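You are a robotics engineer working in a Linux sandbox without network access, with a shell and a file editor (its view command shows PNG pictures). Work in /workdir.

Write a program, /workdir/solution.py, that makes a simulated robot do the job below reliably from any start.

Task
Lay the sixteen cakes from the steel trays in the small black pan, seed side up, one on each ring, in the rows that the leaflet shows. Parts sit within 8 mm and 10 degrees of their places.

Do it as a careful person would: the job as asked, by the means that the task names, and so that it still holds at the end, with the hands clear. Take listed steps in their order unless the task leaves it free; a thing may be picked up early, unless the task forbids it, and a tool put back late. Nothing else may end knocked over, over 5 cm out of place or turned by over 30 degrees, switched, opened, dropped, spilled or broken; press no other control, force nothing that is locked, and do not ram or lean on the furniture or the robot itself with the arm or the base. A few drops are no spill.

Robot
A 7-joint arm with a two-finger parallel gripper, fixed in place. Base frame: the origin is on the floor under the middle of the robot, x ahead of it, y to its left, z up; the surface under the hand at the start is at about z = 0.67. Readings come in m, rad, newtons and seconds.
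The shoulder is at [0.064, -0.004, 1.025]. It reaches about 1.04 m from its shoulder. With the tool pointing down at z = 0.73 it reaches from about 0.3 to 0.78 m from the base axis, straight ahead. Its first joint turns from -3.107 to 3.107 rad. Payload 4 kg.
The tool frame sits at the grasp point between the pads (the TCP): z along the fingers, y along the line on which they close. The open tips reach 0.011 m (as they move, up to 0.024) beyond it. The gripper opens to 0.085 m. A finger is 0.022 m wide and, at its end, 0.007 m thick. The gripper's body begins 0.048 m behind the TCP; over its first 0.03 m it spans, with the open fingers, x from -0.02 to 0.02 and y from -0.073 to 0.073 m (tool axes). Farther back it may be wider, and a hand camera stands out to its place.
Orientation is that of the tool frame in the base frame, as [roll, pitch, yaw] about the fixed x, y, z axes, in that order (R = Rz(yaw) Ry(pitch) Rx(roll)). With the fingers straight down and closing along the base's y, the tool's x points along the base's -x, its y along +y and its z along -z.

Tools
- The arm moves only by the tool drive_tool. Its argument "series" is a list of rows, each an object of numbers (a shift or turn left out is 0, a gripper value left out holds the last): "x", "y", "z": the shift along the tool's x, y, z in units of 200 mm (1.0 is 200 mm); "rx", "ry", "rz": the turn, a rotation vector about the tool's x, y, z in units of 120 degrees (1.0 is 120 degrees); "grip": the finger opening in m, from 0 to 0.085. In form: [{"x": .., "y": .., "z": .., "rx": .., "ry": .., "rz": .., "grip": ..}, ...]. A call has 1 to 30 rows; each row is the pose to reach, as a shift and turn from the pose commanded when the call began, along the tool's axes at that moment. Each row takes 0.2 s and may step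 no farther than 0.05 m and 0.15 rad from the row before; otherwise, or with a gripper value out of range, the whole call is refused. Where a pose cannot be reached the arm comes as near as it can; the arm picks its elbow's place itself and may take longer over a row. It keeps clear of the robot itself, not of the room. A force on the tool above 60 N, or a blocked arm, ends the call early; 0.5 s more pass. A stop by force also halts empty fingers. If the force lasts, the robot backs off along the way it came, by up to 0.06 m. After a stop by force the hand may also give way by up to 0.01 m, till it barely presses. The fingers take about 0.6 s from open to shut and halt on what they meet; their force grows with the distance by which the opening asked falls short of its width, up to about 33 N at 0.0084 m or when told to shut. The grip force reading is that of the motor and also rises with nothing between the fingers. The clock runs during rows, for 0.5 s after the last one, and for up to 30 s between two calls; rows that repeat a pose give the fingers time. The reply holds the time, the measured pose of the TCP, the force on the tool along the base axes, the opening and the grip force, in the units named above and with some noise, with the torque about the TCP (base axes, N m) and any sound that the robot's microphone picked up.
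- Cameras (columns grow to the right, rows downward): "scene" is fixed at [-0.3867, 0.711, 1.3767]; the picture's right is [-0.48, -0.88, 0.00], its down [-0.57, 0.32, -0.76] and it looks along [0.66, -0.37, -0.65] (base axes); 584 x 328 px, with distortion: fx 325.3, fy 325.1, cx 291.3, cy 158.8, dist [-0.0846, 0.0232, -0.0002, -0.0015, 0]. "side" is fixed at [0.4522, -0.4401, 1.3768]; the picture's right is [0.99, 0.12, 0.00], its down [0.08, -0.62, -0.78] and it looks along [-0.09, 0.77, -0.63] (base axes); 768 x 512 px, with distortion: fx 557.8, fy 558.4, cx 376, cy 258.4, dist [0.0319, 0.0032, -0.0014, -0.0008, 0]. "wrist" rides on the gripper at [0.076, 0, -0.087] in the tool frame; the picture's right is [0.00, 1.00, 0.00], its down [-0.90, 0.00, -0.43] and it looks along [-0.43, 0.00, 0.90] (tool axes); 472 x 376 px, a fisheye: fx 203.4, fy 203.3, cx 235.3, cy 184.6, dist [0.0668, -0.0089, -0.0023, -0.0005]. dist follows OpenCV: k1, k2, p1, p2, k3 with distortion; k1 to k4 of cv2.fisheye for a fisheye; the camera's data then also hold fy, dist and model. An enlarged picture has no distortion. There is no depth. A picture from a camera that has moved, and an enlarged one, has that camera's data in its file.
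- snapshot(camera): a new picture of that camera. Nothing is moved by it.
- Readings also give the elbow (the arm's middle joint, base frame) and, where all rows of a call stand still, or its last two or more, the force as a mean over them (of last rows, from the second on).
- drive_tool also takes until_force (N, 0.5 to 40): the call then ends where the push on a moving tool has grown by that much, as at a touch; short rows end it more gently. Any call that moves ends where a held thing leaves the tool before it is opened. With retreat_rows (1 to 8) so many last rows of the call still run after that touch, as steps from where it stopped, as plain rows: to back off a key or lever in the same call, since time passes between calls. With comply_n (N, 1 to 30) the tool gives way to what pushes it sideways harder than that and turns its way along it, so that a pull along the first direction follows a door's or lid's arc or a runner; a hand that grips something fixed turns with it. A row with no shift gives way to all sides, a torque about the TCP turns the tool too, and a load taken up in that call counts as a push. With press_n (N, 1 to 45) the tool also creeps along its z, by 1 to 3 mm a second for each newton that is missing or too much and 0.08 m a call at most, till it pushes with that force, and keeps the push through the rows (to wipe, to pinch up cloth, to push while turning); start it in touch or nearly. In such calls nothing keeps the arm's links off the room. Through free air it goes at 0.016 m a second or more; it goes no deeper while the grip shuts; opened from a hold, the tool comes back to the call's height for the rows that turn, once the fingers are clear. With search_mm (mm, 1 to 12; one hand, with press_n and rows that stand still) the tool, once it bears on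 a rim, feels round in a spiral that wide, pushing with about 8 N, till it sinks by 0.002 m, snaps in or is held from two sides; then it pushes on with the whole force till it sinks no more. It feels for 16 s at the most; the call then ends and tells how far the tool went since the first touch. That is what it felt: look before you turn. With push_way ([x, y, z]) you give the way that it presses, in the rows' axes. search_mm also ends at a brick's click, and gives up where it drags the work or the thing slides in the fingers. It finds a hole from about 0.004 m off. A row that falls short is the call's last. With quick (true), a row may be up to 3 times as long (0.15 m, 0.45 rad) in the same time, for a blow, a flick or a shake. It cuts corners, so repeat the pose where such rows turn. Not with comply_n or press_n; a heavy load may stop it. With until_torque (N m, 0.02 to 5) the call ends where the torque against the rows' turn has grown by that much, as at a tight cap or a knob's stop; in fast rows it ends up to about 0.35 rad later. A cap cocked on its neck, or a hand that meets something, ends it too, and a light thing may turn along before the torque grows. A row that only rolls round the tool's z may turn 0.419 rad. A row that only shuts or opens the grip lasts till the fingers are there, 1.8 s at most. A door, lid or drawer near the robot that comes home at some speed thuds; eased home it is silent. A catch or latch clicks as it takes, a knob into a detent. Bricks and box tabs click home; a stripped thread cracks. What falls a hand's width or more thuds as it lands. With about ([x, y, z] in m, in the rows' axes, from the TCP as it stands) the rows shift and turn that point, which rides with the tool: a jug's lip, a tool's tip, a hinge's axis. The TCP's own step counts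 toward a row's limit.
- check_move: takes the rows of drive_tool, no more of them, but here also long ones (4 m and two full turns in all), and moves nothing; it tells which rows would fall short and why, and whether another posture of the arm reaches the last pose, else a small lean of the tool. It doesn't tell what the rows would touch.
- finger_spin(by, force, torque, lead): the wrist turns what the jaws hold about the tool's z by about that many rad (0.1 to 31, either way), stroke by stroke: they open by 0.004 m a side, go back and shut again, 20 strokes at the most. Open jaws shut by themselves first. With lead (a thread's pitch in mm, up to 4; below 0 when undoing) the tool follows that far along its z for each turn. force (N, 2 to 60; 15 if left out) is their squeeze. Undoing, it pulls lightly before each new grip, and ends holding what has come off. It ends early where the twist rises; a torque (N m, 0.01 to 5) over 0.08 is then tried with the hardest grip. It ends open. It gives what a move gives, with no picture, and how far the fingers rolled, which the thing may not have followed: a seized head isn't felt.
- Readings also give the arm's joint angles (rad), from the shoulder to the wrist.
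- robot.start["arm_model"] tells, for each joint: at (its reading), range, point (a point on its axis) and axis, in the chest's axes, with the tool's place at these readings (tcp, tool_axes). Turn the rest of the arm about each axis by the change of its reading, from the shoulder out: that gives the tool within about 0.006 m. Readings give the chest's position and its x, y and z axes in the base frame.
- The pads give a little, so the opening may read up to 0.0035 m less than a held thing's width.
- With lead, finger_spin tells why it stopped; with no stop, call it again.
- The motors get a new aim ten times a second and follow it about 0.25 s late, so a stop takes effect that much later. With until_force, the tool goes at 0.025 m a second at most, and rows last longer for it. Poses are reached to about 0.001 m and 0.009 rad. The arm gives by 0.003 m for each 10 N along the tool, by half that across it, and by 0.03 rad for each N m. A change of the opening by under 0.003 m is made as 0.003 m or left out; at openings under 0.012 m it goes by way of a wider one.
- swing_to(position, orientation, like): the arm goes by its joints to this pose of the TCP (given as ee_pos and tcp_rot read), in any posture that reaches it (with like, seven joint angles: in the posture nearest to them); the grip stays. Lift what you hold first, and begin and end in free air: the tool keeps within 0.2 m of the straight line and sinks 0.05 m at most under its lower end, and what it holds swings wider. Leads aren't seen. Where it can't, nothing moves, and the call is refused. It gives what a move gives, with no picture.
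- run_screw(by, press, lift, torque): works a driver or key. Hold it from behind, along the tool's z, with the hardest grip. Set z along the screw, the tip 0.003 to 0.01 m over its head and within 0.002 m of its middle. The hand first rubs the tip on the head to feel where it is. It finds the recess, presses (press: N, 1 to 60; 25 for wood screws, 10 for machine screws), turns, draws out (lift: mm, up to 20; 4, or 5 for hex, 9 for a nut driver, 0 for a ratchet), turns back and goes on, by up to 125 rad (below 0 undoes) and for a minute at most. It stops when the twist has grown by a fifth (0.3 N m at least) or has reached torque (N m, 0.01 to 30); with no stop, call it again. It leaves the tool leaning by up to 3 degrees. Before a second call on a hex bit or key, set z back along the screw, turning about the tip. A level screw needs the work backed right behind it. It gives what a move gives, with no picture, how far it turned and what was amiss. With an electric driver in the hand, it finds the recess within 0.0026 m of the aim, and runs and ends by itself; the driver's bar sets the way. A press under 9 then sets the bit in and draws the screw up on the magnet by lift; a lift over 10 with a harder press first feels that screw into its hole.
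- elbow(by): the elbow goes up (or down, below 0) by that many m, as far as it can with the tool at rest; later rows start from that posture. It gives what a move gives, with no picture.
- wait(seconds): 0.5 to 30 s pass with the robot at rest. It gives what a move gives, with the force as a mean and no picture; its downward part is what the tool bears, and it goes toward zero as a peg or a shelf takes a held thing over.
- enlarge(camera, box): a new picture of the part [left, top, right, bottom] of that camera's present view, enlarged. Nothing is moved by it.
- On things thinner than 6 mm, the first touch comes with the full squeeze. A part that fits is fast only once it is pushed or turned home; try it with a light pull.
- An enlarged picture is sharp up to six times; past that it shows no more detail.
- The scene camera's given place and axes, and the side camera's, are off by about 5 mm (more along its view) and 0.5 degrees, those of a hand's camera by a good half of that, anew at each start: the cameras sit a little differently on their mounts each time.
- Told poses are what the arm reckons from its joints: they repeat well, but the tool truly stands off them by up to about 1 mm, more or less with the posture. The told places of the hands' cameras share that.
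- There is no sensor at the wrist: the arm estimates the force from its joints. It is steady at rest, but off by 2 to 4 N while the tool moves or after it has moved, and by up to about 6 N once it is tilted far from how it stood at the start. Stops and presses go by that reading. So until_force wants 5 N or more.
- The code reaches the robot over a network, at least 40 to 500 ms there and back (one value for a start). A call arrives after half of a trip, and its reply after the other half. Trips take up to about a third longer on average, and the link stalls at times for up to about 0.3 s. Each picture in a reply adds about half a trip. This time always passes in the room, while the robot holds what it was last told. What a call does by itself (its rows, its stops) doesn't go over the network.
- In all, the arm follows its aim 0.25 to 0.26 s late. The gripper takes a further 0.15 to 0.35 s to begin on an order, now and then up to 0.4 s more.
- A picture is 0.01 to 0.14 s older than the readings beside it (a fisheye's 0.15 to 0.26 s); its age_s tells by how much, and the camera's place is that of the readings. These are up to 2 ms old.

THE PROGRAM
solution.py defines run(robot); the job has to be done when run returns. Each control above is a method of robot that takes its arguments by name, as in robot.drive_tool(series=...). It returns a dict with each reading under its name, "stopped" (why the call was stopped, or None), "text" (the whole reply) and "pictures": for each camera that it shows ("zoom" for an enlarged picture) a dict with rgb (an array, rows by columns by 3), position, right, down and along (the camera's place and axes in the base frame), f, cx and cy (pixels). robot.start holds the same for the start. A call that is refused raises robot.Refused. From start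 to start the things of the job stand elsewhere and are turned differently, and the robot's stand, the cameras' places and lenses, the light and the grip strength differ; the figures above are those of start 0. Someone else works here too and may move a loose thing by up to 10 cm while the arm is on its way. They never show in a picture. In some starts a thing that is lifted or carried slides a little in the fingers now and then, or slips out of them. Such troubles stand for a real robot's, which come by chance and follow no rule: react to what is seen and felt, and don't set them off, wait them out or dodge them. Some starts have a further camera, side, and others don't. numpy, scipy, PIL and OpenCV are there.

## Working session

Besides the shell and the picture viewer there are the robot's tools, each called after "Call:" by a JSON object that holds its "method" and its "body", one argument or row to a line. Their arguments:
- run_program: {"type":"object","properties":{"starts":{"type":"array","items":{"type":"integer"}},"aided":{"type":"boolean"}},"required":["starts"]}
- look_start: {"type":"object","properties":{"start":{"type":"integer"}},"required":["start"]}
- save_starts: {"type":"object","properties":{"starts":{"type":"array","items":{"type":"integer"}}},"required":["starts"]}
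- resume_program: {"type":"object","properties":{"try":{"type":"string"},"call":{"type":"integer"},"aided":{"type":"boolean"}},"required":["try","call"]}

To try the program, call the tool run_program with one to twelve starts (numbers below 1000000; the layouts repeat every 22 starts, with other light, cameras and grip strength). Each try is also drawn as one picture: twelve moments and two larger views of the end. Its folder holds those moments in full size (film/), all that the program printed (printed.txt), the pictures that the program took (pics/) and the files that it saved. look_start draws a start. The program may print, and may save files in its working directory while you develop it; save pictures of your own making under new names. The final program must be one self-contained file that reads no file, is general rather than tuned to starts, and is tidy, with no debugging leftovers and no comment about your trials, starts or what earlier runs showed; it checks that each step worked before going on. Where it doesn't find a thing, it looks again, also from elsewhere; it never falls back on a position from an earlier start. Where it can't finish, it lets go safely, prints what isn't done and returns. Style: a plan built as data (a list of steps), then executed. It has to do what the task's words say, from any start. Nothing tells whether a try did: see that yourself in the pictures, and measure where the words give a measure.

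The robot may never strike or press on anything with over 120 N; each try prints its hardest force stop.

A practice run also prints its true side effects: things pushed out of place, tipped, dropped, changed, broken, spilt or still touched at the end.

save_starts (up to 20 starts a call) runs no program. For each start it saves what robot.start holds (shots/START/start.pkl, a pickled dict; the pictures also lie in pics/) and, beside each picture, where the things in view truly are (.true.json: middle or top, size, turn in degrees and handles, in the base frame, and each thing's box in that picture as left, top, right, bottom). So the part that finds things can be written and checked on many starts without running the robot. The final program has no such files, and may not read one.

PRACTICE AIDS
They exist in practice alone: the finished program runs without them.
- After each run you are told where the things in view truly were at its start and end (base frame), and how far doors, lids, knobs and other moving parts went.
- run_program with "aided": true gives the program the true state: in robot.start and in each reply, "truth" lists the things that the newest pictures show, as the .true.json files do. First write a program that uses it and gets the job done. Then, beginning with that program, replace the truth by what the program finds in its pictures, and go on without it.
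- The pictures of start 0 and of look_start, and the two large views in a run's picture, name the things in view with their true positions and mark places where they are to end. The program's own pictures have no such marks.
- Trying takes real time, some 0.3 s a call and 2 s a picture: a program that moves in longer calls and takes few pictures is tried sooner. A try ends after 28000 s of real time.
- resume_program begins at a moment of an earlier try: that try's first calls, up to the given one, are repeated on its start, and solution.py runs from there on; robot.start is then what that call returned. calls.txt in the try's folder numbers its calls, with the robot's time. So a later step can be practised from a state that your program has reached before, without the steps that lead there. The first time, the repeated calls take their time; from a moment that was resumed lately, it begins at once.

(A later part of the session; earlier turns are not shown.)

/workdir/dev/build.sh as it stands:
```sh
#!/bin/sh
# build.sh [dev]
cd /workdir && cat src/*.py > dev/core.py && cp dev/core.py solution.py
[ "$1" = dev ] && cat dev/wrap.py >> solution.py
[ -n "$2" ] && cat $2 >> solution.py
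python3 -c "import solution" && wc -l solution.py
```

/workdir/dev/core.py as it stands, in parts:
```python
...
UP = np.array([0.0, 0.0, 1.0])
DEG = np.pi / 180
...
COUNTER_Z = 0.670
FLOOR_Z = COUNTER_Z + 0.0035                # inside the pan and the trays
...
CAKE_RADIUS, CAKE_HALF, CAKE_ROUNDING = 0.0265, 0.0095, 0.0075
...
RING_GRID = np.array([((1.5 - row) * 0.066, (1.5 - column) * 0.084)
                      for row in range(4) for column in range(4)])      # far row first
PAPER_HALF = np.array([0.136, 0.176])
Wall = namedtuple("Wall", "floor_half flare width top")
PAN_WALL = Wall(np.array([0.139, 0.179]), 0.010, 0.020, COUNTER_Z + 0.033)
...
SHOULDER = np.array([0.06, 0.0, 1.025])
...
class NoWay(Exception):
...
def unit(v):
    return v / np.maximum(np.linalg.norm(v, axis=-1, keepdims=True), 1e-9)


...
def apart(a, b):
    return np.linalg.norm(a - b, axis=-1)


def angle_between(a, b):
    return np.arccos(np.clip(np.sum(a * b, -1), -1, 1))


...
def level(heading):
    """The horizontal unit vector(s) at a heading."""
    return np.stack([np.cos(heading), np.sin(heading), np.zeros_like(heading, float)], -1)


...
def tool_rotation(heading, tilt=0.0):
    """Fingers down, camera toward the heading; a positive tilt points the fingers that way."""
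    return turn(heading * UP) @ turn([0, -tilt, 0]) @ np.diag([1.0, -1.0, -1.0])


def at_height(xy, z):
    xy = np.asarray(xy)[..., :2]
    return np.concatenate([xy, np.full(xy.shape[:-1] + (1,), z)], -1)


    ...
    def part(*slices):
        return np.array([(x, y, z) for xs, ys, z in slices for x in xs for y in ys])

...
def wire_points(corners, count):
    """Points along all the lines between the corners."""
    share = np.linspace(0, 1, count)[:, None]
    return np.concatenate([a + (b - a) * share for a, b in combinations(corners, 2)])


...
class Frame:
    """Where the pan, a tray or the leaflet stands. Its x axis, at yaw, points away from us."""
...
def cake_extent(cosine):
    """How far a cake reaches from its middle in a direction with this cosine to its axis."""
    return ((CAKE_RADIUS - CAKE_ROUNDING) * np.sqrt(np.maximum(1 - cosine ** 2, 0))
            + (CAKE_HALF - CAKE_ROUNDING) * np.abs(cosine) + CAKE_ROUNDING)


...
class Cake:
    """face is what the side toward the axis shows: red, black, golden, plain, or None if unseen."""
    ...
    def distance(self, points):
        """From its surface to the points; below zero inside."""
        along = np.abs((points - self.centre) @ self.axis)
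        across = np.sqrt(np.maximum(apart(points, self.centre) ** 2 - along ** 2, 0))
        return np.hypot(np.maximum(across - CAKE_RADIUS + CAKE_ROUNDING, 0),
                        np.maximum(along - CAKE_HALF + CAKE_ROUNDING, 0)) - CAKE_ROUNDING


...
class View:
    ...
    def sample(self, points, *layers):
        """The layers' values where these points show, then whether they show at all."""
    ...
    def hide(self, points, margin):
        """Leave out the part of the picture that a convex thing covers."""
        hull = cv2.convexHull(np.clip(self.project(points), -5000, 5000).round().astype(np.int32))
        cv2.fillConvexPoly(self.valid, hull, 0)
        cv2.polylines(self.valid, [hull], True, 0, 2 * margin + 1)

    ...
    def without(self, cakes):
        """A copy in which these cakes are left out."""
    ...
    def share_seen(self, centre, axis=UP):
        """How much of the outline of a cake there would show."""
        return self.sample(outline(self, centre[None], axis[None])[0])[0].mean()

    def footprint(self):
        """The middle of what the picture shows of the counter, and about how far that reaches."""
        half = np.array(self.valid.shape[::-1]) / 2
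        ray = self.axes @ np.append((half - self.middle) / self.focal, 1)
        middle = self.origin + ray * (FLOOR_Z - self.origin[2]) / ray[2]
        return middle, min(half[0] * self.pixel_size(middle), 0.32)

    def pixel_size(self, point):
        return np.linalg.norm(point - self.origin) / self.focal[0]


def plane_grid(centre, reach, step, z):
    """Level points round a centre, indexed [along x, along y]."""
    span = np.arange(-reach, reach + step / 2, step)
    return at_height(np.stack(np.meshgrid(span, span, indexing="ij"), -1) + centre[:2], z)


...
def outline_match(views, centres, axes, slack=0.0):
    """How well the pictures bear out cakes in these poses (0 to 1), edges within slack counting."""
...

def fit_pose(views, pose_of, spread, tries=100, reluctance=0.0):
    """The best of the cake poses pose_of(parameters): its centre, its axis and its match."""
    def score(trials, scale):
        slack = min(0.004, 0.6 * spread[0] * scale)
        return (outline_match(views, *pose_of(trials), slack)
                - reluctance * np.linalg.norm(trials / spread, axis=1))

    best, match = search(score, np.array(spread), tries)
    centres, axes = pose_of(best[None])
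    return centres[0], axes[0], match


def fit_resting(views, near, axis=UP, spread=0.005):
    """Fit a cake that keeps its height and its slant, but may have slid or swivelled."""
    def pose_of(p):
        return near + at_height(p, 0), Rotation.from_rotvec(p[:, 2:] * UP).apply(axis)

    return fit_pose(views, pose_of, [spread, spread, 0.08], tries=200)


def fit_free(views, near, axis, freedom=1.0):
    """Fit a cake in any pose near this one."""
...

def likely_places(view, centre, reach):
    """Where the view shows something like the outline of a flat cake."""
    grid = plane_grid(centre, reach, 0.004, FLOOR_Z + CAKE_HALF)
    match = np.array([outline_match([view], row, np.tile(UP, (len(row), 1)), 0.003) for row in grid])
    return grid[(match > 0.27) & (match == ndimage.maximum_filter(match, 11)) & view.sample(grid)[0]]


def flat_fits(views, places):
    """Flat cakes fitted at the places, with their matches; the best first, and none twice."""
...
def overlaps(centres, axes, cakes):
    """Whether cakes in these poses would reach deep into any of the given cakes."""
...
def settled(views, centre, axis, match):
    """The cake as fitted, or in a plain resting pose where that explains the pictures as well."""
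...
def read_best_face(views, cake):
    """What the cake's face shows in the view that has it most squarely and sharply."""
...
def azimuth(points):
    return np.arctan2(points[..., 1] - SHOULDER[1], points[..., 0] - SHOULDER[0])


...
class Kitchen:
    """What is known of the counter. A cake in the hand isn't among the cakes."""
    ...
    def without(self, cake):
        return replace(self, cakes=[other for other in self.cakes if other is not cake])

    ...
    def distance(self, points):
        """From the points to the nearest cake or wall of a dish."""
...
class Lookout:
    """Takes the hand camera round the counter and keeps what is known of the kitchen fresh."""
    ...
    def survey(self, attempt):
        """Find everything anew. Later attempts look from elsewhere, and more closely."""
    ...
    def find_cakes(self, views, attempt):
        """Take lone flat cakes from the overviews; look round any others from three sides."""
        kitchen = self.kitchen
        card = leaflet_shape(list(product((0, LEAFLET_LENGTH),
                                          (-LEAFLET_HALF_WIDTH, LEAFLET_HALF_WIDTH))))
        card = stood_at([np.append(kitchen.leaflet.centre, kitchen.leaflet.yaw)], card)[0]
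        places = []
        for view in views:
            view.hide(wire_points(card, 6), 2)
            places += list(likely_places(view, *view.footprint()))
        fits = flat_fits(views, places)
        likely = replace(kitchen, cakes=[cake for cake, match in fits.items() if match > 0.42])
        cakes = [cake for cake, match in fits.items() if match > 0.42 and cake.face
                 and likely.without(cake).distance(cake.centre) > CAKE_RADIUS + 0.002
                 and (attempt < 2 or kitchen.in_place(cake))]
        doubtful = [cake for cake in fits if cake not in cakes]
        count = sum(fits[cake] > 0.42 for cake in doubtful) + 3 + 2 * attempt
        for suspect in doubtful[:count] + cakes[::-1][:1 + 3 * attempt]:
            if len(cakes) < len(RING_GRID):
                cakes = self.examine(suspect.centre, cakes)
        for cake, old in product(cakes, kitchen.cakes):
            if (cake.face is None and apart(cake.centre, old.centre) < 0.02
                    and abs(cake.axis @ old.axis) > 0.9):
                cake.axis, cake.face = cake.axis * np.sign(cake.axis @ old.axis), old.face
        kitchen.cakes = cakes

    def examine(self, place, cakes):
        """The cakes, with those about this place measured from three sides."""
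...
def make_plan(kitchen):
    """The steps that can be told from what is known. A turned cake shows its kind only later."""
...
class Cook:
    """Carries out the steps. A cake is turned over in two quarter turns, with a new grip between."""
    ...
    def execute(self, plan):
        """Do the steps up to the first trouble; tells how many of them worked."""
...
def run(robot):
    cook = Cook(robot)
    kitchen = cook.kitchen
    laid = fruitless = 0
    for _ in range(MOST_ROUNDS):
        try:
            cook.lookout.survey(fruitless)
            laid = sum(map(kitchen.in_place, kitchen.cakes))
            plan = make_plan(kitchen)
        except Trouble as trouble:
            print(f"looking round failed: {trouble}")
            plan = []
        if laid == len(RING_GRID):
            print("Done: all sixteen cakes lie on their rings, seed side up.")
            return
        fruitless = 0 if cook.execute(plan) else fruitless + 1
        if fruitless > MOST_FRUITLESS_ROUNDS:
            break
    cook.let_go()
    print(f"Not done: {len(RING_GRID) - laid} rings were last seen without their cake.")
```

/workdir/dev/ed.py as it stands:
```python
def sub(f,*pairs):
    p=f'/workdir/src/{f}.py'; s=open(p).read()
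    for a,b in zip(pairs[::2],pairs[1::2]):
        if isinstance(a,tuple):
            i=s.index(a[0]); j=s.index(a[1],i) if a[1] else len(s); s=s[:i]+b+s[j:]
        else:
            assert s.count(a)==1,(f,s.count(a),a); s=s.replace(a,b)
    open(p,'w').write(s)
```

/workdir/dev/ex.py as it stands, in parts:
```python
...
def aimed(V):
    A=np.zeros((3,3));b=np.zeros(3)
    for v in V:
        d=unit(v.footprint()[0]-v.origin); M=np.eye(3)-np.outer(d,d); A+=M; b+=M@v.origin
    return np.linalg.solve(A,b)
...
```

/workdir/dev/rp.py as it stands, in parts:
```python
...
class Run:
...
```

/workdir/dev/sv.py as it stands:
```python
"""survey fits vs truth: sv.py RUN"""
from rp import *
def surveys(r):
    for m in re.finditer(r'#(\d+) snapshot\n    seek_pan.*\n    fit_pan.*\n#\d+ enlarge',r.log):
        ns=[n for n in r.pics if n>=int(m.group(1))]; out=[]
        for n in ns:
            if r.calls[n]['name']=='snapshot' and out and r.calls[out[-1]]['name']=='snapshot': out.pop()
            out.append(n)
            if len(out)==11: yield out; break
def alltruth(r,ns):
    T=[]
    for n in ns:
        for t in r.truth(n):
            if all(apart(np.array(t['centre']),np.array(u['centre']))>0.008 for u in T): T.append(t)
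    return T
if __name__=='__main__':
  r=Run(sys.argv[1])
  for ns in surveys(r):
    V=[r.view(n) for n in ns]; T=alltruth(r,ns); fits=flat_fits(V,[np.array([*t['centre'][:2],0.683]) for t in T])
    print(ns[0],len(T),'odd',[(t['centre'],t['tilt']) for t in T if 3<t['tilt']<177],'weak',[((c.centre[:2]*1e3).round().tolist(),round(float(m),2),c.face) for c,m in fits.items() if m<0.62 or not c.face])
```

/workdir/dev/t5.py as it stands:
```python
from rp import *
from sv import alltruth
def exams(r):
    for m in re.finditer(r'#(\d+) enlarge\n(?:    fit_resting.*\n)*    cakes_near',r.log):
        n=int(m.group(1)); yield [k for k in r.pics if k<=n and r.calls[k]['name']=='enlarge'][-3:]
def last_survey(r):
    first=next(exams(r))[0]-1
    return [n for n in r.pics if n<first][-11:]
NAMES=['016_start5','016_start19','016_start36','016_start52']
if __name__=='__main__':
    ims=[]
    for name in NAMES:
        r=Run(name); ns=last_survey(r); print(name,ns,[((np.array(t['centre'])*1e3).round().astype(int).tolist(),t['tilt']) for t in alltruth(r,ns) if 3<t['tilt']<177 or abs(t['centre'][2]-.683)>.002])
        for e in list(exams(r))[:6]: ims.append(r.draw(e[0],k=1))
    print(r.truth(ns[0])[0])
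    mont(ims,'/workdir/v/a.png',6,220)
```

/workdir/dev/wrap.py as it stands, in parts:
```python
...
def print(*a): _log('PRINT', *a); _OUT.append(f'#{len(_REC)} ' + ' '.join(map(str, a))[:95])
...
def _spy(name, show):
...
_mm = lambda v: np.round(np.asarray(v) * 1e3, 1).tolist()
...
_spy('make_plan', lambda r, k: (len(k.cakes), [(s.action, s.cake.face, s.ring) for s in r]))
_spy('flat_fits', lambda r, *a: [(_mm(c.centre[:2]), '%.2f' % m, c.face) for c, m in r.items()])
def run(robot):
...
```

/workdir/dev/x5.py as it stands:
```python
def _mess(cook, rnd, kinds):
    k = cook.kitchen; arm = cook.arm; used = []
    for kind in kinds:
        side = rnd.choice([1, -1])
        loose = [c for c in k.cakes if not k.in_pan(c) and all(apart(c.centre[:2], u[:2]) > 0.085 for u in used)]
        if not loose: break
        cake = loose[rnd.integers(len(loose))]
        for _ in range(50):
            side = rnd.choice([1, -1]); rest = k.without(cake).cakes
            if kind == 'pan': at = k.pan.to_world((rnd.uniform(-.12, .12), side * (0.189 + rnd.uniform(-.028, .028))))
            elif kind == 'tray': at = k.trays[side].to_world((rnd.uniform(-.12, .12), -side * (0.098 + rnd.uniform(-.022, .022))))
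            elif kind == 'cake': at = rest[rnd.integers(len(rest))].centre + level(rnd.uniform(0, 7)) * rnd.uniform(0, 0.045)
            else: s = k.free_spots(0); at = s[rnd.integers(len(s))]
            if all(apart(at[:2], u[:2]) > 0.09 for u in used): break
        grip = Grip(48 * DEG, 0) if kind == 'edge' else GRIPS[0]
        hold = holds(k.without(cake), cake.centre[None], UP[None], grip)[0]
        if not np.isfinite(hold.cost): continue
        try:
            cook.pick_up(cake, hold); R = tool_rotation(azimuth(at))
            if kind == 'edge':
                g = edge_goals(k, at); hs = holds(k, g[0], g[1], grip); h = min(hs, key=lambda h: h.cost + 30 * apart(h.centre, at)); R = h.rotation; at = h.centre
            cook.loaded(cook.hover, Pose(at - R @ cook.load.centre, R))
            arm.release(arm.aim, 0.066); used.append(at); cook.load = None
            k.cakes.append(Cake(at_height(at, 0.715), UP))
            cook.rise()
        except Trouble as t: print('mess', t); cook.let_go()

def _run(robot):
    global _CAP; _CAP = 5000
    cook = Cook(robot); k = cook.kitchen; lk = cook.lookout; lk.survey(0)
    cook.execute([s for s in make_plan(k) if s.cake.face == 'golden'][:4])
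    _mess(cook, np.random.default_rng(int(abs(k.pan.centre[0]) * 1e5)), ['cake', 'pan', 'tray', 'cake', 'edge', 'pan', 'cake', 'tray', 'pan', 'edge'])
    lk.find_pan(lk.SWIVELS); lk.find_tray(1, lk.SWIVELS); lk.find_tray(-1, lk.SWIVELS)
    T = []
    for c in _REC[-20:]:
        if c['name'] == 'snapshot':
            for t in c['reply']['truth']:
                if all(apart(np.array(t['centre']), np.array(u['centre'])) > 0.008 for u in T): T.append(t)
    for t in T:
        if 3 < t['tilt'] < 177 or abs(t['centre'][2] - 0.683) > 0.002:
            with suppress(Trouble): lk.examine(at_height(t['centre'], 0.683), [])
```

View /workdir/v/a.png

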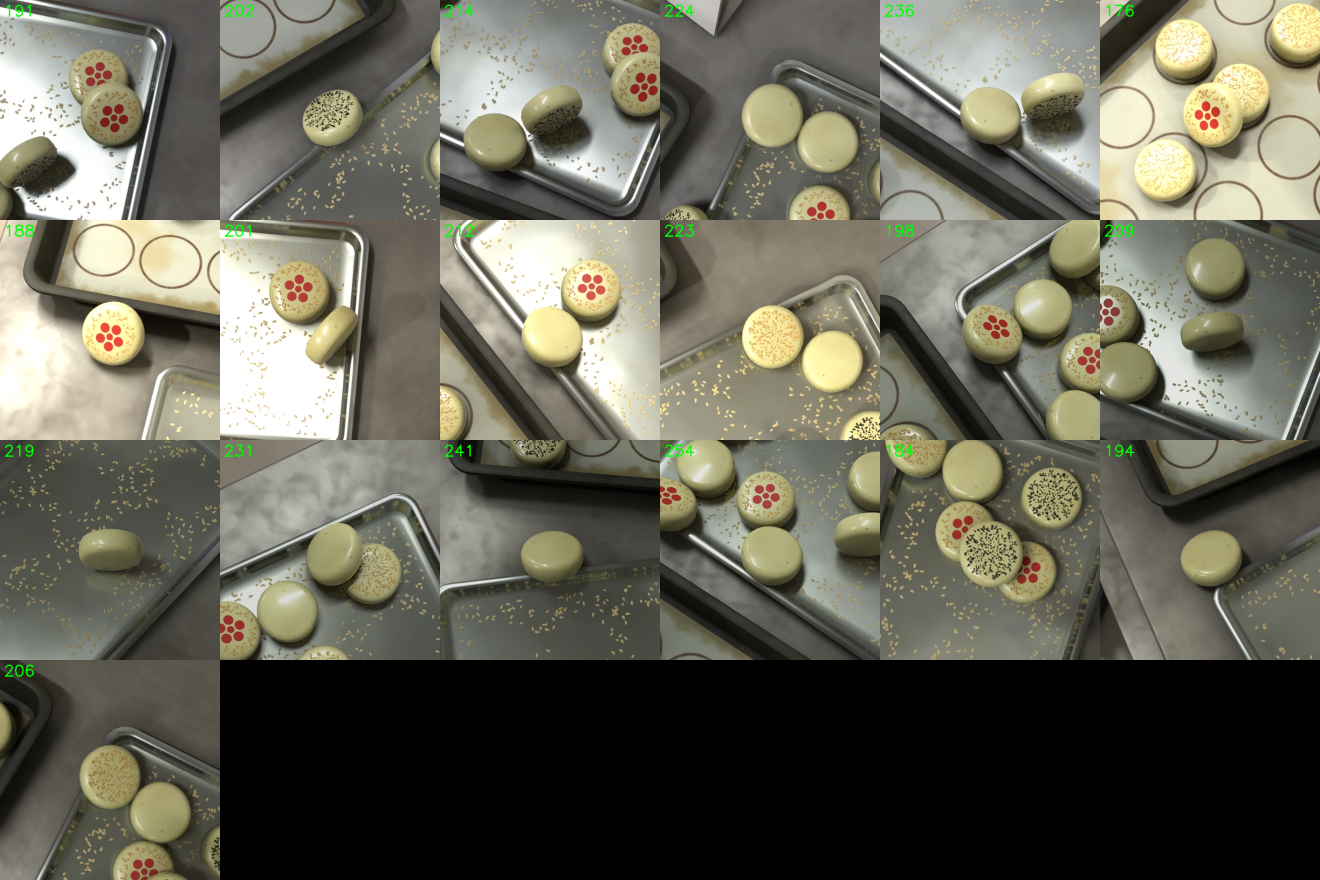

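```bash
cd /workdir/dev; python3 - <<'E'
from ed import sub
sub('c_cake',('def cakes_near','def overlaps'),'''def possible_poses(views, place):
    """Coarse cake poses of every slant round a place, where the views all show cake."""
    grid = np.concatenate([plane_grid(place, 0.036, 0.004, z).reshape(-1, 3)
                           for z in np.arange(COUNTER_Z + CAKE_HALF, COUNTER_Z + 0.048, 0.0035)])
    for view in views:
        smooth = cv2.GaussianBlur(np.minimum(np.maximum(view.yellow, view.red - 0.2), 0.3), (0, 0),
                                  0.004 / view.pixel_size(place))
        if len(grid):
            yellow, seen = view.sample(grid[None], smooth)
            grid = grid[(yellow[0] > 0.1) | ~seen[0]]
    slants = np.array([UP] + [np.cos(s * DEG) * UP + np.sin(s * DEG) * level(h * DEG)
                              for s in (22, 45, 68, 90)
                              for h in range(0, 180 if s == 90 else 360, 45 if s == 22 else 20)])
    centres, axes = np.repeat(grid, len(slants), 0), np.tile(slants, (len(grid), 1))
    lowest = centres[:, 2] - cake_extent(axes[:, 2])
    borne = lowest < np.where(axes[:, 2] > 0.9, PAN_WALL.top, FLOOR_Z + 0.004)
    return tuple(part[borne & (lowest > COUNTER_Z - 0.002)] for part in (centres, axes))


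def cakes_near(views, place, known):
    """All further cakes that close views from several sides show round a place, however they lie."""
    centres, axes = possible_poses(views, place)
    found = []
    while True:
        free = ~overlaps(centres, axes, known + found)
        centres, axes = centres[free], axes[free]
        rest = [view.without(known + found) for view in views]
        match = np.concatenate([outline_match(rest, centres[k:k + 4000], axes[k:k + 4000], 0.0025)
                                for k in range(0, len(centres), 4000)] + [[]])
        order = np.argsort(-match - 0.1 * (axes[:, 2] > 0.99))[:np.sum(match > 0.22)]
        best_of_each_slant = order[np.sort(np.unique(axes[order], axis=0, return_index=True)[1])]
        fits = [settled(rest, centres[k], axes[k]) for k in best_of_each_slant[:10]]
        fits = [(cake, best) for cake, best in fits if best > 0.48
                and not overlaps(cake.centre[None], cake.axis[None], known + found)[0]]
        if not fits:
            return found
        found.append(max(fits, key=lambda fit: fit[1])[0])
        DBG.append(max(fit[1] for fit in fits))
DBG=[]


''',('def settled','def face_marks'),'''def settled(views, centre, axis):
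    """The cake fitted from this pose, and its match. Plain resting poses are the likelier ones."""
    for freedom in (1.0, 0.6):
        centre, axis, match = fit_free(views, centre, axis, freedom)
    axis = axis * (1 if axis[2] >= 0 else -1)
    for rest in (UP, unit(at_height(axis, 0))):
        if axis @ rest > np.cos(30 * DEG):
            heights = [z + cake_extent(rest[2]) for z in (FLOOR_Z, FLOOR_Z + 2 * CAKE_HALF)]
            height = min(heights, key=lambda z: abs(z - centre[2]))
            place, way, plain_match = fit_resting(views, at_height(centre, height), rest, 0.002)
            if plain_match + 0.04 > match:
                return Cake(place, way), plain_match + 0.04
    return Cake(centre, axis), match


''')
E
./build.sh
cat > t6.py <<'E'
from t5 import *
from ex import aimed
import time
def report(found,T):
    s=''
    for c,m in zip(found,core.DBG+[0]*16):
        t=min(T,key=lambda t:apart(np.array(t['centre']),c.centre)); e=(c.centre-t['centre'])*1e3; tt=min(t['tilt'],180-t['tilt']); a=np.arccos(abs(c.axis[2]))/DEG
        s+='%s[%d/%d e%.0f,%.0f m%.2f] '%('BAD' if np.linalg.norm(e)>4 or abs(a-tt)>12 else '',a,tt,np.hypot(*e[:2]),e[2],m)
    return s
if __name__=='__main__':
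  for name in sys.argv[1:]:
    r=Run(name)
    for ns in list(exams(r))[:7]:
        V=[r.view(n) for n in ns]; p=at_height(aimed(V),.683); T=alltruth(r,[n-1 for n in ns]); core.DBG.clear(); t=time.time()
        found=cakes_near(V,p,[]); print(name[4:],ns[0],report(found,T),'%.0fs'%(time.time()-t),[int(angle_between(unit(v.origin-p),UP)/DEG) for v in V],flush=True)
E
python3 t6.py 016_start5 016_start19 010_start58 > /tmp/a.txt & python3 t6.py 016_start36 016_start52 010_start19 > /tmp/b.txt; wait; cat /tmp/a.txt /tmp/b.txt
```

```text
1457 solution.py
start5 191 [32/34 e1,0 m0.74] [0/0 e1,-0 m0.81]  7s [17, 7, 16]
start5 202 [31/34 e0,1 m0.89]  3s [17, 7, 16]
start5 214 [90/90 e1,0 m0.78] [23/23 e1,1 m0.79]  7s [22, 7, 21]
start5 224 [20/20 e1,1 m0.86] [0/0 e1,-0 m0.86]  7s [12, 11, 11]
start5 236 [20/23 e1,1 m0.86] [90/90 e1,0 m0.77]  6s [21, 2, 21]
start19 176 [35/38 e0,1 m0.69] [0/0 e1,-0 m0.73]  8s [21, 2, 21]
start19 188 [39/43 e1,1 m0.74]  3s [26, 2, 26]
start19 201 [90/90 e1,1 m0.81] BAD[45/0 e3,10 m0.49]  5s [12, 12, 12]
start19 212 [21/21 e0,1 m0.79] [0/0 e1,-0 m0.74]  6s [16, 7, 17]
start19 223 [12/16 e1,0 m0.73]  6s [17, 12, 16]
start58 169 [0/0 e1,-0 m0.78]  5s [27, 3, 27]
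start58 202 BAD[27/0 e1,5 m0.64]  3s [17, 7, 17]
start58 235 [0/0 e1,-0 m0.83]  4s [17, 7, 17]
start58 247 [0/0 e1,-0 m0.80] BAD[36/0 e3,9 m0.51]  5s [17, 7, 17]
start58 259 [0/0 e1,-0 m0.70]  2s [17, 12, 17]
start58 270 [0/0 e1,-0 m0.81] [0/0 e1,-0 m0.79]  8s [27, 2, 27]
start58 280 [0/0 e1,-0 m0.80]  4s [22, 2, 22]
start36 198 [27/27 e1,0 m0.86] [0/0 e1,-0 m0.82]  8s [21, 2, 21]
start36 209 [90/90 e0,1 m0.83] BAD[18/0 e1,10 m0.56]  5s [16, 6, 16]
start36 219 [90/90 e1,0 m0.81]  3s [21, 7, 21]
start36 231 [29/38 e1,0 m0.73] [0/0 e0,-0 m0.81] BAD[34/0 e2,10 m0.58]  9s [16, 6, 16]
start36 241 [27/29 e2,1 m0.87]  3s [21, 2, 21]
start36 254 [15/15 e1,2 m0.85] BAD[37/0 e3,8 m0.55]  6s [21, 6, 21]
start52 184 [0/0 e1,-0 m0.73] [10/0 e1,-0 m0.70] [0/0 e1,0 m0.83]  14s [12, 12, 12]
start52 194 [18/20 e0,1 m0.88]  3s [22, 2, 22]
start52 206 [20/19 e1,1 m0.87] [0/0 e0,-0 m0.82]  8s [12, 12, 12]
start19 32 [0/0 e0,-0 m0.72] BAD[49/0 e5,10 m0.49]  6s [21, 2, 22]
start19 66 [0/0 e1,-0 m0.67] [0/0 e0,-0 m0.76] [0/0 e1,-0 m0.66]  9s [17, 7, 17]
start19 77 [0/0 e0,-0 m0.70] [0/0 e1,-0 m0.80]  6s [17, 7, 17]
start19 89 [0/0 e0,-0 m0.67] [0/0 e1,-0 m0.76]  3s [22, 2, 22]
start19 100 [0/0 e0,-0 m0.71] [0/0 e0,-0 m0.72]  6s [21, 2, 22]/workdir/dev/t6.py:7: RuntimeWarning: invalid value encountered in arccos
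  t=min(T,key=lambda t:apart(np.array(t['centre']),c.centre)); e=(c.centre-t['centre'])*1e3; tt=min(t['tilt'],180-t['tilt']); a=np.arccos(abs(c.axis[2]))/DEG
Traceback (most recent call last):
  File "/workdir/dev/t6.py", line 15, in <module>
    found=cakes_near(V,p,[]); print(name[4:],ns[0],report(found,T),'%.0fs'%(time.time()-t),[int(angle_between(unit(v.origin-p),UP)/DEG) for v in V],flush=True)
                                                   ~~~~~~^^^^^^^^^
  File "/workdir/dev/t6.py", line 8, in report
    s+='%s[%d/%d e%.0f,%.0f m%.2f] '%('BAD' if np.linalg.norm(e)>4 or abs(a-tt)>12 else '',a,tt,np.hypot(*e[:2]),e[2],m)
       ~~~~~~~~~~~~~~~~~~~~~~~~~~~~~^~~~~~~~~~~~~~~~~~~~~~~~~~~~~~~~~~~~~~~~~~~~~~~~~~~~~~~~~~~~~~~~~~~~~~~~~~~~~~~~~~~~
ValueError: cannot convert float NaN to integer
```

```bash
cd /workdir/dev; python3 - <<'E'
from ed import sub
sub('c_cake',('def settled','def face_marks'),'''def settled(views, centre, axis):
    """The cake fitted from this pose, and its match. Plain resting poses are the likelier ones."""
    for freedom in (1.0, 0.6):
        centre, axis, match = fit_free(views, centre, axis, freedom)
    fits = [(Cake(centre, axis * (1 if axis[2] >= 0 else -1)), match - 0.04)]
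    other = (UP, 3 * CAKE_HALF) if abs(axis[2]) > 0.7 else (unit(at_height(axis, 0)), CAKE_RADIUS)
    for rest, height in ((UP, CAKE_HALF), other):
        place, way, match = fit_resting(views, at_height(centre, FLOOR_Z + height), rest, 0.004)
        fits.append((Cake(place, way), match))
    return max(fits, key=lambda fit: fit[1])


''','''if best > 0.48
''','''if best > (0.48 if cake.flat else 0.54)
''')
E
./build.sh; sed -i 's/np.arccos(abs(c.axis\[2\]))/np.arccos(min(1,abs(c.axis[2])))/' t6.py
cat > t7.py <<'E'
from t5 import *
for name in NAMES:
    r=Run(name); ns=last_survey(r); V=[r.view(n) for n in ns]; T=alltruth(r,ns)
    def fr(x): return Frame(np.array(x[0])/1e3,float(x[1 if len(x)<4 else 3])*DEG)
    tr=[fr(eval(x)) for x in re.findall(r'seek_tray (\(.*\))',r.log)[-2:]]; k=Kitchen(pan=fr(eval(re.findall(r'fit_pan (\(.*\))',r.log)[-1])),trays={1:tr[0],-1:tr[1]},leaflet=fr(eval(re.findall(r'read_rows (\(.*\))',r.log)[-1])))
    lk=Lookout(None,k); calls=[]
    def ff(*a): r=flat_fits(*a); F.update(r); return r
    F={}; core.flat_fits=ff
    lk.examine=lambda p,c:(calls.append(p),c)[1]
    lk.find_cakes(V,0); s=''
    for c,m in F.items():
        t=min(T,key=lambda t:apart(np.array(t['centre'][:2]),c.centre[:2])); e=apart(np.array(t['centre'][:2]),c.centre[:2])*1e3; odd=3<t['tilt']<177 or t['centre'][2]>.69
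        if odd or c not in k.cakes or e>2.5: s+='[%s%s m%.2f e%.0f t%d] '%('SURE' if c in k.cakes else '','ex' if any(p is c.centre for p in calls) else '',m,e,t['tilt'])
    print(name,len(k.cakes),s,'MISSED',[(t['centre'],t['tilt']) for t in T if all(apart(np.array(t['centre'][:2]),c.centre[:2])>0.03 for c in F)])
E
python3 t6.py 016_start19 010_start58 016_start36 010_start19 013_start19| grep BAD > /tmp/a.txt & python3 t7.py; wait; cat /tmp/a.txt
```

```text
1454 solution.py
016_start5 7 [ex m0.82 e1 t180] [ex m0.78 e1 t0] [ex m0.77 e1 t0] [ex m0.70 e1 t157] [ex m0.66 e6 t160] [ex m0.62 e0 t0] [ex m0.57 e1 t34] [ex m0.43 e5 t34] [ex m0.31 e4 t90] [ex m0.30 e79 t0] [ex m0.29 e97 t0] [ m0.26 e63 t180] [ m0.25 e117 t157] [ m0.24 e38 t0] [ m0.20 e71 t0]  MISSED []
016_start19 11 [ex m0.67 e2 t16] [ex m0.59 e7 t43] [SURE m0.56 e2 t38] [ex m0.56 e3 t159] [ex m0.37 e1 t0] [ex m0.29 e1 t90] [ex m0.25 e47 t0] [ m0.25 e138 t0] [ m0.22 e76 t0] [ m0.20 e79 t43]  MISSED []
016_start36 9 [ex m0.77 e1 t165] [ex m0.74 e4 t27] [ex m0.63 e2 t151] [ex m0.61 e1 t0] [ex m0.51 e2 t142] [ex m0.27 e8 t90] [ex m0.27 e73 t0] [ex m0.26 e216 t151] [ m0.26 e38 t0] [ m0.25 e136 t165] [ m0.24 e36 t0] [ m0.23 e52 t27] [ m0.23 e73 t0] [ m0.22 e92 t27] [ m0.21 e49 t0] [ m0.21 e61 t0] [ m0.21 e171 t0] [ m0.21 e144 t0] [ m0.21 e96 t0]  MISSED [([0.645, 0.114, 0.7], 90)]
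016_start52 8 [ex m0.80 e1 t0] [ex m0.75 e2 t180] [ex m0.71 e1 t0] [ex m0.71 e5 t19] [ex m0.69 e6 t160] [ex m0.65 e1 t0] [ex m0.60 e1 t0] [ex m0.44 e3 t0] [ex m0.30 e79 t0] [ex m0.29 e125 t160] [ex m0.28 e72 t0] [ m0.26 e78 t160] [ m0.26 e99 t0] [ m0.25 e119 t0] [ m0.25 e48 t160] [ m0.25 e71 t0] [ m0.24 e107 t0] [ m0.24 e88 t160] [ m0.24 e35 t0] [ m0.23 e31 t0] [ m0.22 e68 t0] [ m0.22 e76 t0] [ m0.20 e77 t180]  MISSED []
start58 202 BAD[27/0 e1,5 m0.60]  3s [17, 7, 17]
```

```bash
cd /workdir/dev; python3 - <<'E'
from ed import sub
sub('c_cake',('def likely_places','def possible_poses'),'''def likely_places(view, centre, reach, axis=UP):
    """Where the view shows something like the outline of a cake that rests with this axis."""
    grid = plane_grid(centre, reach, 0.004, FLOOR_Z + cake_extent(axis[2]))
    yellow, seen = view.sample(grid, view.yellow)
    tried = seen & (ndimage.maximum_filter(ndimage.median_filter(yellow, 3), 11) > 0.1)
    match = np.zeros(tried.shape)
    match[tried] = rough_match([view], grid[tried], np.tile(axis, (tried.sum(), 1)))
    return grid[(match > 0.27) & (match == ndimage.maximum_filter(match, 11))]


def resting_cakes(views, axes):
    """Cakes that may rest with one of these axes, and their matches; the best first, none twice."""
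    fits = []
    for overview, axis in product(views, axes):
        for place in likely_places(overview, *overview.footprint(), axis):
            view = min(views, key=lambda v: v.pixel_size(place) + (v.share_seen(place, axis) < 0.8))
            fits.append(fit_resting([view], place, axis))
    cakes = {}
    for centre, axis, match in sorted(fits, key=lambda fit: -fit[2]):
        if match > 0.2 and all(apart(centre, cake.centre) > 0.025 for cake in cakes):
            cakes[Cake(centre, axis)] = match
    return cakes


''','''def fit_pose(''','''def rough_match(views, centres, axes):
    """The outline match for any number of poses that may be a few millimetres off."""
    return np.concatenate([outline_match(views, centres[k:k + 4000], axes[k:k + 4000], 0.003)
                           for k in range(0, len(centres), 4000)] + [[]])


def fit_pose(''',
'''        match = np.concatenate([outline_match(rest, centres[k:k + 4000], axes[k:k + 4000], 0.0025)
                                for k in range(0, len(centres), 4000)] + [[]])
''','''        match = rough_match(rest, centres, axes)
''','plane_grid(place, 0.036, 0.004, z)','plane_grid(place, 0.044, 0.004, z)')
sub('g_look',('        places = []\n','        for cake, old in'),'''        for view in views:
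            view.hide(wire_points(card, 6), 2)
        fits = resting_cakes(views, [UP])
        likely = replace(kitchen, cakes=[cake for cake, match in fits.items() if match > 0.35])
        for cake in likely.cakes:
            cake.face = read_best_face(views, cake)
        cakes = lone = [cake for cake in likely.cakes if fits[cake] > 0.42 and cake.face
                        and likely.without(cake).distance(cake.centre) > CAKE_RADIUS + 0.002][:CAKES]
        if len(lone) < CAKES:
            fits.update(resting_cakes([view.without(lone) for view in views],
                                      level(np.arange(0, 180, 20) * DEG)))
        doubtful = sorted((cake for cake in fits if cake not in lone), key=fits.get, reverse=True)
        count = sum(fits[cake] > 0.42 for cake in doubtful) + 3 + 2 * attempt
        for suspect in doubtful[:count] + lone[::-1][:2 + 4 * attempt]:
            explained = any(apart(suspect.centre[:2], cake.centre[:2]) < 0.022 for cake in cakes)
            if len(cakes) < CAKES and (suspect in cakes or not explained):
                cakes = self.examine(suspect.centre, cakes)
''','> 0.03]','> 0.048]')
sub('a_head','PAPER_HALF = ','CAKES = len(RING_GRID)\nPAPER_HALF = ')
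sub('h_job','if laid == len(RING_GRID):','if laid == CAKES:','{len(RING_GRID) - laid}','{CAKES - laid}')
s=open('wrap.py').read().replace("_spy('flat_fits', lambda r, *a: [(_mm(c.centre[:2]), '%.2f' % m, c.face) for c, m in r.items()])","_spy('resting_cakes', lambda r, *a: ' '.join('%d,%d:%.2f' % (*(c.centre[:2] * 1e3), m) for c, m in r.items() if m > .27))"); open('wrap.py','w').write(s)
s=open('t7.py').read().replace('flat_fits','resting_cakes').replace("if odd or c not in k.cakes or e>2.5:","if (odd or c not in k.cakes or e>2.5) and m>.3:").replace("'SURE' if c in k.cakes else ''","'SURE' if c in k.cakes else 'S' if c.axis[2]<.5 else ''"); open('t7.py','w').write(s)
E
./build.sh; python3 t6.py 016_start19 016_start52 016_start36 010_start19 | grep BAD > /tmp/a.txt & time python3 t7.py; wait; cat /tmp/a.txt
```

```text
1466 solution.py
016_start5 7 [ex m0.82 e1 t180] [ex m0.78 e1 t0] [ex m0.77 e1 t0] [ex m0.70 e1 t157] [ex m0.66 e6 t160] [ex m0.62 e0 t0] [ex m0.57 e1 t34] [ex m0.43 e5 t34] [ m0.34 e35 t180] [ m0.33 e51 t180] [ m0.31 e4 t90] [ m0.30 e79 t0] [Sex m0.76 e1 t90] [Sex m0.67 e48 t180] [Sex m0.67 e26 t0] [Sex m0.65 e38 t180] [Sex m0.64 e21 t0] [Sex m0.59 e1 t34] [Sex m0.53 e3 t180] [Sex m0.51 e3 t34] [Sex m0.50 e3 t0] [Sex m0.47 e35 t0] [Sex m0.46 e5 t0] [Sex m0.45 e94 t0] [Sex m0.42 e9 t0] [Sex m0.41 e14 t160] [Sex m0.39 e6 t157] [S m0.37 e26 t0] [S m0.37 e44 t34] [S m0.36 e28 t0] [S m0.35 e32 t0] [S m0.35 e34 t34] [S m0.33 e19 t0] [S m0.33 e12 t0] [S m0.31 e22 t0] [S m0.31 e56 t34] [S m0.31 e116 t34] [S m0.30 e119 t157] [S m0.30 e37 t0]  MISSED []
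016_start19 10 [ex m0.67 e2 t16] [ex m0.59 e7 t43] [ex m0.56 e2 t38] [ex m0.56 e3 t159] [ex m0.37 e1 t0] [Sex m0.74 e1 t90] [Sex m0.65 e120 t0] [Sex m0.55 e21 t0] [Sex m0.54 e16 t0] [Sex m0.51 e9 t43] [Sex m0.47 e5 t16] [Sex m0.46 e24 t38] [Sex m0.45 e101 t0] [Sex m0.42 e77 t0] [Sex m0.41 e28 t38] [Sex m0.36 e42 t0] [S m0.36 e47 t43] [S m0.35 e13 t159] [S m0.33 e73 t0] [S m0.33 e37 t180] [S m0.33 e41 t0] [S m0.33 e30 t0] [S m0.32 e52 t16] [S m0.32 e44 t159] [S m0.32 e37 t180] [S m0.32 e66 t0] [S m0.31 e87 t0] [S m0.30 e86 t43] [S m0.30 e19 t43]  MISSED []
016_start36 9 [ex m0.77 e1 t165] [ex m0.74 e4 t27] [ex m0.63 e2 t151] [ex m0.61 e1 t0] [ex m0.51 e2 t142] [Sex m0.78 e0 t90] [Sex m0.77 e1 t90] [Sex m0.72 e4 t27] [Sex m0.62 e56 t0] [Sex m0.62 e84 t0] [Sex m0.60 e22 t27] [Sex m0.57 e1 t151] [Sex m0.50 e8 t142] [Sex m0.48 e8 t0] [Sex m0.47 e37 t180] [Sex m0.47 e32 t0] [Sex m0.45 e67 t180] [Sex m0.45 e47 t0] [Sex m0.43 e39 t180] [Sex m0.43 e28 t180] [Sex m0.43 e41 t0] [Sex m0.41 e41 t0] [Sex m0.41 e57 t0] [Sex m0.40 e33 t0] [S m0.39 e34 t27] [S m0.38 e26 t0] [S m0.38 e24 t0] [S m0.38 e8 t165] [S m0.37 e31 t0] [S m0.37 e23 t165] [S m0.37 e31 t180] [S m0.37 e28 t90] [S m0.35 e38 t180] [S m0.35 e33 t180] [S m0.33 e43 t165] [S m0.33 e40 t0] [S m0.32 e30 t0] [S m0.31 e60 t180] [S m0.31 e162 t0] [S m0.31 e30 t90] [S m0.31 e31 t27] [S m0.30 e28 t0] [S m0.30 e128 t0]  MISSED []
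016_start52 8 [ex m0.80 e1 t0] [ex m0.75 e2 t180] [ex m0.71 e1 t0] [ex m0.71 e5 t19] [ex m0.69 e6 t160] [ex m0.65 e1 t0] [ex m0.60 e1 t0] [ex m0.44 e3 t0] [ m0.30 e79 t0] [Sex m0.69 e9 t160] [Sex m0.65 e14 t0] [Sex m0.57 e40 t180] [Sex m0.56 e16 t0] [Sex m0.54 e11 t0] [Sex m0.51 e3 t19] [Sex m0.51 e88 t0] [Sex m0.49 e6 t0] [Sex m0.48 e7 t180] [Sex m0.48 e4 t0] [Sex m0.47 e22 t0] [Sex m0.47 e104 t0] [Sex m0.46 e29 t0] [Sex m0.45 e127 t0] [Sex m0.42 e89 t160] [Sex m0.41 e10 t0] [Sex m0.40 e28 t0] [S m0.39 e37 t0] [S m0.37 e33 t0] [S m0.35 e31 t180] [S m0.34 e31 t0] [S m0.34 e61 t160] [S m0.34 e55 t160] [S m0.33 e40 t0] [S m0.32 e103 t0] [S m0.32 e60 t0] [S m0.32 e65 t0] [S m0.31 e42 t0] [S m0.31 e110 t0] [S m0.30 e74 t0] [S m0.30 e49 t0]  MISSED []
real	1m50.479s
user	1m48.157s
sys	0m1.495s
```

```bash
cd /workdir/dev; python3 - <<'E'
from ed import sub
sub('c_cake','''        DBG.append(max(fit[1] for fit in fits))
DBG=[]
''','')
sub('g_look','''            fits.update(resting_cakes([view.without(lone) for view in views],
''','''            evident = [cake for cake, match in fits.items() if match > 0.45]
            fits.update(resting_cakes([view.without(evident) for view in views],
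''','count = sum(fits[cake] > 0.42 for cake in doubtful) + 3 + 2 * attempt','count = 2 * (CAKES - len(lone)) + 3 + 3 * attempt')
s=open('x5.py').read(); s=s[:s.index('def _run')].replace("R = tool_rotation(azimuth(at))","R = tool_rotation(azimuth(at), 20 * DEG * (apart(at[:2], SHOULDER[:2]) > 0.68))")
s+='''
_real = _run
def _run(robot):
    cook = Cook(robot); k = cook.kitchen; lk = cook.lookout; lk.survey(0)
    cook.execute([s for s in make_plan(k) if s.action == 'lay_on_ring'][:9])
    rnd = np.random.default_rng(int(abs(k.pan.centre[0]) * 1e5))
    _mess(cook, rnd, ['cake', 'pan', 'tray', rnd.choice(['cake', 'edge', 'pan'])])
    robot.start = cook.arm.reading; print('mess made'); _real(robot)
'''
open('x6.py','w').write(s)
E
sed -i 's/core.DBG+\[0\]\*16/[0]*16/; s/core.DBG.clear(); //' t6.py; ./build.sh dev
```

```text
1519 solution.py
```

Call:
{"method": "run_program", "body": {
  "starts": [2,19,6],
  "aided": true
}}

```text
start 2: the program ran to its end; ended at 816 s after 422 calls; force stops 0; side effects: none; picture: runs/017_start2/film.png
truly, at the start (base frame, m): red stamped cake middle [0.198, 0.584, 0.683], turned 1.0 degrees; red stamped cake middle [0.588, 0.095, 0.683], turned -150.0 degrees; red stamped cake middle [0.731, 0.156, 0.683], turned -70.0 degrees; red stamped cake middle [0.24, 0.737, 0.683], turned -10.0 degrees; black sesame cake middle [0.632, 0.148, 0.683], turned 165.0 degrees; black sesame cake middle [0.151, 0.538, 0.683], turned -35.0 degrees; black sesame cake middle [0.774, 0.209, 0.683], turned -127.0 degrees; black sesame cake middle [0.192, 0.689, 0.683], turned 156.0 degrees; golden sesame cake middle [0.095, 0.593, 0.683], turned -135.0 degrees; golden sesame cake middle [0.692, 0.103, 0.683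], turned -138.0 degrees; golden sesame cake middle [0.293, 0.683, 0.683], turned 12.0 degrees; golden sesame cake middle [0.713, 0.257, 0.683], turned 20.0 degrees; golden sesame cake middle [0.649, 0.047, 0.683], turned -42.0 degrees; golden sesame cake middle [0.144, 0.642, 0.683], turned 97.0 degrees; golden sesame cake middle [0.672, 0.203, 0.683], turned -137.0 degrees; golden sesame cake middle [0.247, 0.635, 0.683], turned 44.0 degrees
truly, at the end (base frame, m): red stamped cake middle [0.452, 0.485, 0.683], turned 1.0 degrees; red stamped cake middle [0.512, 0.426, 0.683], turned -93.0 degrees; red stamped cake middle [0.572, 0.365, 0.683], turned -7.0 degrees; red stamped cake middle [0.394, 0.544, 0.683], turned -29.0 degrees; black sesame cake middle [0.466, 0.379, 0.683], turned -167.0 degrees; black sesame cake middle [0.347, 0.5, 0.683], turned 17.0 degrees; black sesame cake middle [0.525, 0.319, 0.683], turned -58.0 degrees; black sesame cake middle [0.407, 0.441, 0.683], turned 124.0 degrees; golden sesame cake middle [0.254, 0.404, 0.683], turned -146.0 degrees; golden sesame cake middle [0.479, 0.273, 0.683], turned -165.0 degrees; golden sesame cake middle [0.312, 0.344, 0.683], turned -116.0 degrees; golden sesame cake middle [0.432, 0.227, 0.683], turned -2.0 degrees; golden sesame cake middle [0.373, 0.286, 0.683], turned -11.0 degrees; golden sesame cake middle [0.3, 0.452, 0.683], turned 76.0 degrees; golden sesame cake middle [0.42, 0.333, 0.683], turned -106.0 degrees; golden sesame cake middle [0.361, 0.393, 0.683], turned 15.0 degrees
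#422 Done: all sixteen cakes lie on their rings, seed side up. | calls 422 cpu 73

start 19: the program ran to its end; ended at 911 s after 461 calls; force stops 0; side effects: none; picture: runs/017_start19/film.png
truly, at the start (base frame, m): red stamped cake middle [0.64, -0.038, 0.683], turned -89.0 degrees; red stamped cake middle [0.263, -0.506, 0.683], turned 109.0 degrees; red stamped cake middle [0.294, -0.659, 0.683], turned -172.0 degrees; red stamped cake middle [0.793, -0.079, 0.683], turned -100.0 degrees; black sesame cake middle [0.306, -0.56, 0.683], turned 64.0 degrees; black sesame cake middle [0.593, 0.008, 0.683], turned -125.0 degrees; black sesame cake middle [0.337, -0.711, 0.683], turned 131.0 degrees; black sesame cake middle [0.745, -0.031, 0.683], turned 66.0 degrees; golden sesame cake middle [0.648, 0.064, 0.683], turned 135.0 degrees; golden sesame cake middle [0.25, -0.61, 0.683], turned 121.0 degrees; golden sesame cake middle [0.739, -0.133, 0.683], turned -77.0 degrees; golden sesame cake middle [0.396, -0.661, 0.683], turned -81.0 degrees; golden sesame cake middle [0.203, -0.556, 0.683], turned -143.0 degrees; golden sesame cake middle [0.698, 0.016, 0.683], turned 8.0 degrees; golden sesame cake middle [0.352, -0.61, 0.683], turned 122.0 degrees; golden sesame cake middle [0.691, -0.087, 0.683], turned -45.0 degrees
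truly, at the end (base frame, m): red stamped cake middle [0.556, -0.312, 0.683], turned -98.0 degrees; red stamped cake middle [0.496, -0.372, 0.683], turned 178.0 degrees; red stamped cake middle [0.436, -0.431, 0.683], turned -113.0 degrees; red stamped cake middle [0.615, -0.254, 0.683], turned -140.0 degrees; black sesame cake middle [0.451, -0.325, 0.683], turned 113.0 degrees; black sesame cake middle [0.568, -0.206, 0.683], turned -36.0 degrees; black sesame cake middle [0.39, -0.384, 0.683], turned -69.0 degrees; black sesame cake middle [0.51, -0.266, 0.683], turned 56.0 degrees; golden sesame cake middle [0.475, -0.113, 0.683], turned 135.0 degrees; golden sesame cake middle [0.298, -0.291, 0.683], turned -86.0 degrees; golden sesame cake middle [0.416, -0.173, 0.683], turned 172.0 degrees; golden sesame cake middle [0.344, -0.337, 0.683], turned -55.0 degrees; golden sesame cake middle [0.357, -0.233, 0.683], turned -103.0 degrees; golden sesame cake middle [0.522, -0.16, 0.683], turned -3.0 degrees; golden sesame cake middle [0.403, -0.279, 0.683], turned 171.0 degrees; golden sesame cake middle [0.462, -0.219, 0.683], turned -65.0 degrees
#461 Done: all sixteen cakes lie on their rings, seed side up. | calls 461 cpu 90

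start 6: the program ran to its end; ended at 800 s after 393 calls; force stops 0; side effects: none; picture: runs/017_start6/film.png
truly, at the start (base frame, m): red stamped cake middle [0.103, 0.632, 0.683], turned 4.0 degrees; red stamped cake middle [0.511, 0.179, 0.683], turned -170.0 degrees; red stamped cake middle [0.666, 0.187, 0.683], turned -90.0 degrees; red stamped cake middle [0.137, 0.787, 0.683], turned -7.0 degrees; black sesame cake middle [0.57, 0.214, 0.683], turned 145.0 degrees; black sesame cake middle [0.058, 0.583, 0.683], turned -32.0 degrees; black sesame cake middle [0.724, 0.222, 0.683], turned -147.0 degrees; black sesame cake middle [0.091, 0.736, 0.683], turned 159.0 degrees; golden sesame cake middle [0.0, 0.635, 0.683], turned -132.0 degrees; golden sesame cake middle [0.611, 0.151, 0.683], turned -158.0 degrees; golden sesame cake middle [0.193, 0.735, 0.683], turned 15.0 degrees; golden sesame cake middle [0.683, 0.288, 0.683], turned 1.0 degrees; golden sesame cake middle [0.552, 0.112, 0.683], turned -62.0 degrees; golden sesame cake middle [0.045, 0.687, 0.683], turned 100.0 degrees; golden sesame cake middle [0.626, 0.251, 0.683], turned -157.0 degrees; golden sesame cake middle [0.149, 0.685, 0.683], turned 47.0 degrees
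truly, at the end (base frame, m): red stamped cake middle [0.383, 0.556, 0.683], turned -5.0 degrees; red stamped cake middle [0.443, 0.496, 0.683], turned -99.0 degrees; red stamped cake middle [0.502, 0.436, 0.683], turned -30.0 degrees; red stamped cake middle [0.325, 0.615, 0.683], turned -67.0 degrees; black sesame cake middle [0.397, 0.449, 0.683], turned -155.0 degrees; black sesame cake middle [0.337, 0.51, 0.683], turned -1.0 degrees; black sesame cake middle [0.455, 0.389, 0.683], turned -177.0 degrees; black sesame cake middle [0.277, 0.569, 0.683], turned 42.0 degrees; golden sesame cake middle [0.184, 0.475, 0.683], turned -142.0 degrees; golden sesame cake middle [0.409, 0.343, 0.683], turned -103.0 degrees; golden sesame cake middle [0.243, 0.416, 0.683], turned 125.0 degrees; golden sesame cake middle [0.362, 0.297, 0.683], turned -123.0 degrees; golden sesame cake middle [0.303, 0.356, 0.683], turned -23.0 degrees; golden sesame cake middle [0.231, 0.522, 0.683], turned 90.0 degrees; golden sesame cake middle [0.35, 0.402, 0.683], turned -96.0 degrees; golden sesame cake middle [0.29, 0.462, 0.683], turned 28.0 degrees
#393 Done: all sixteen cakes lie on their rings, seed side up. | calls 393 cpu 65
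```

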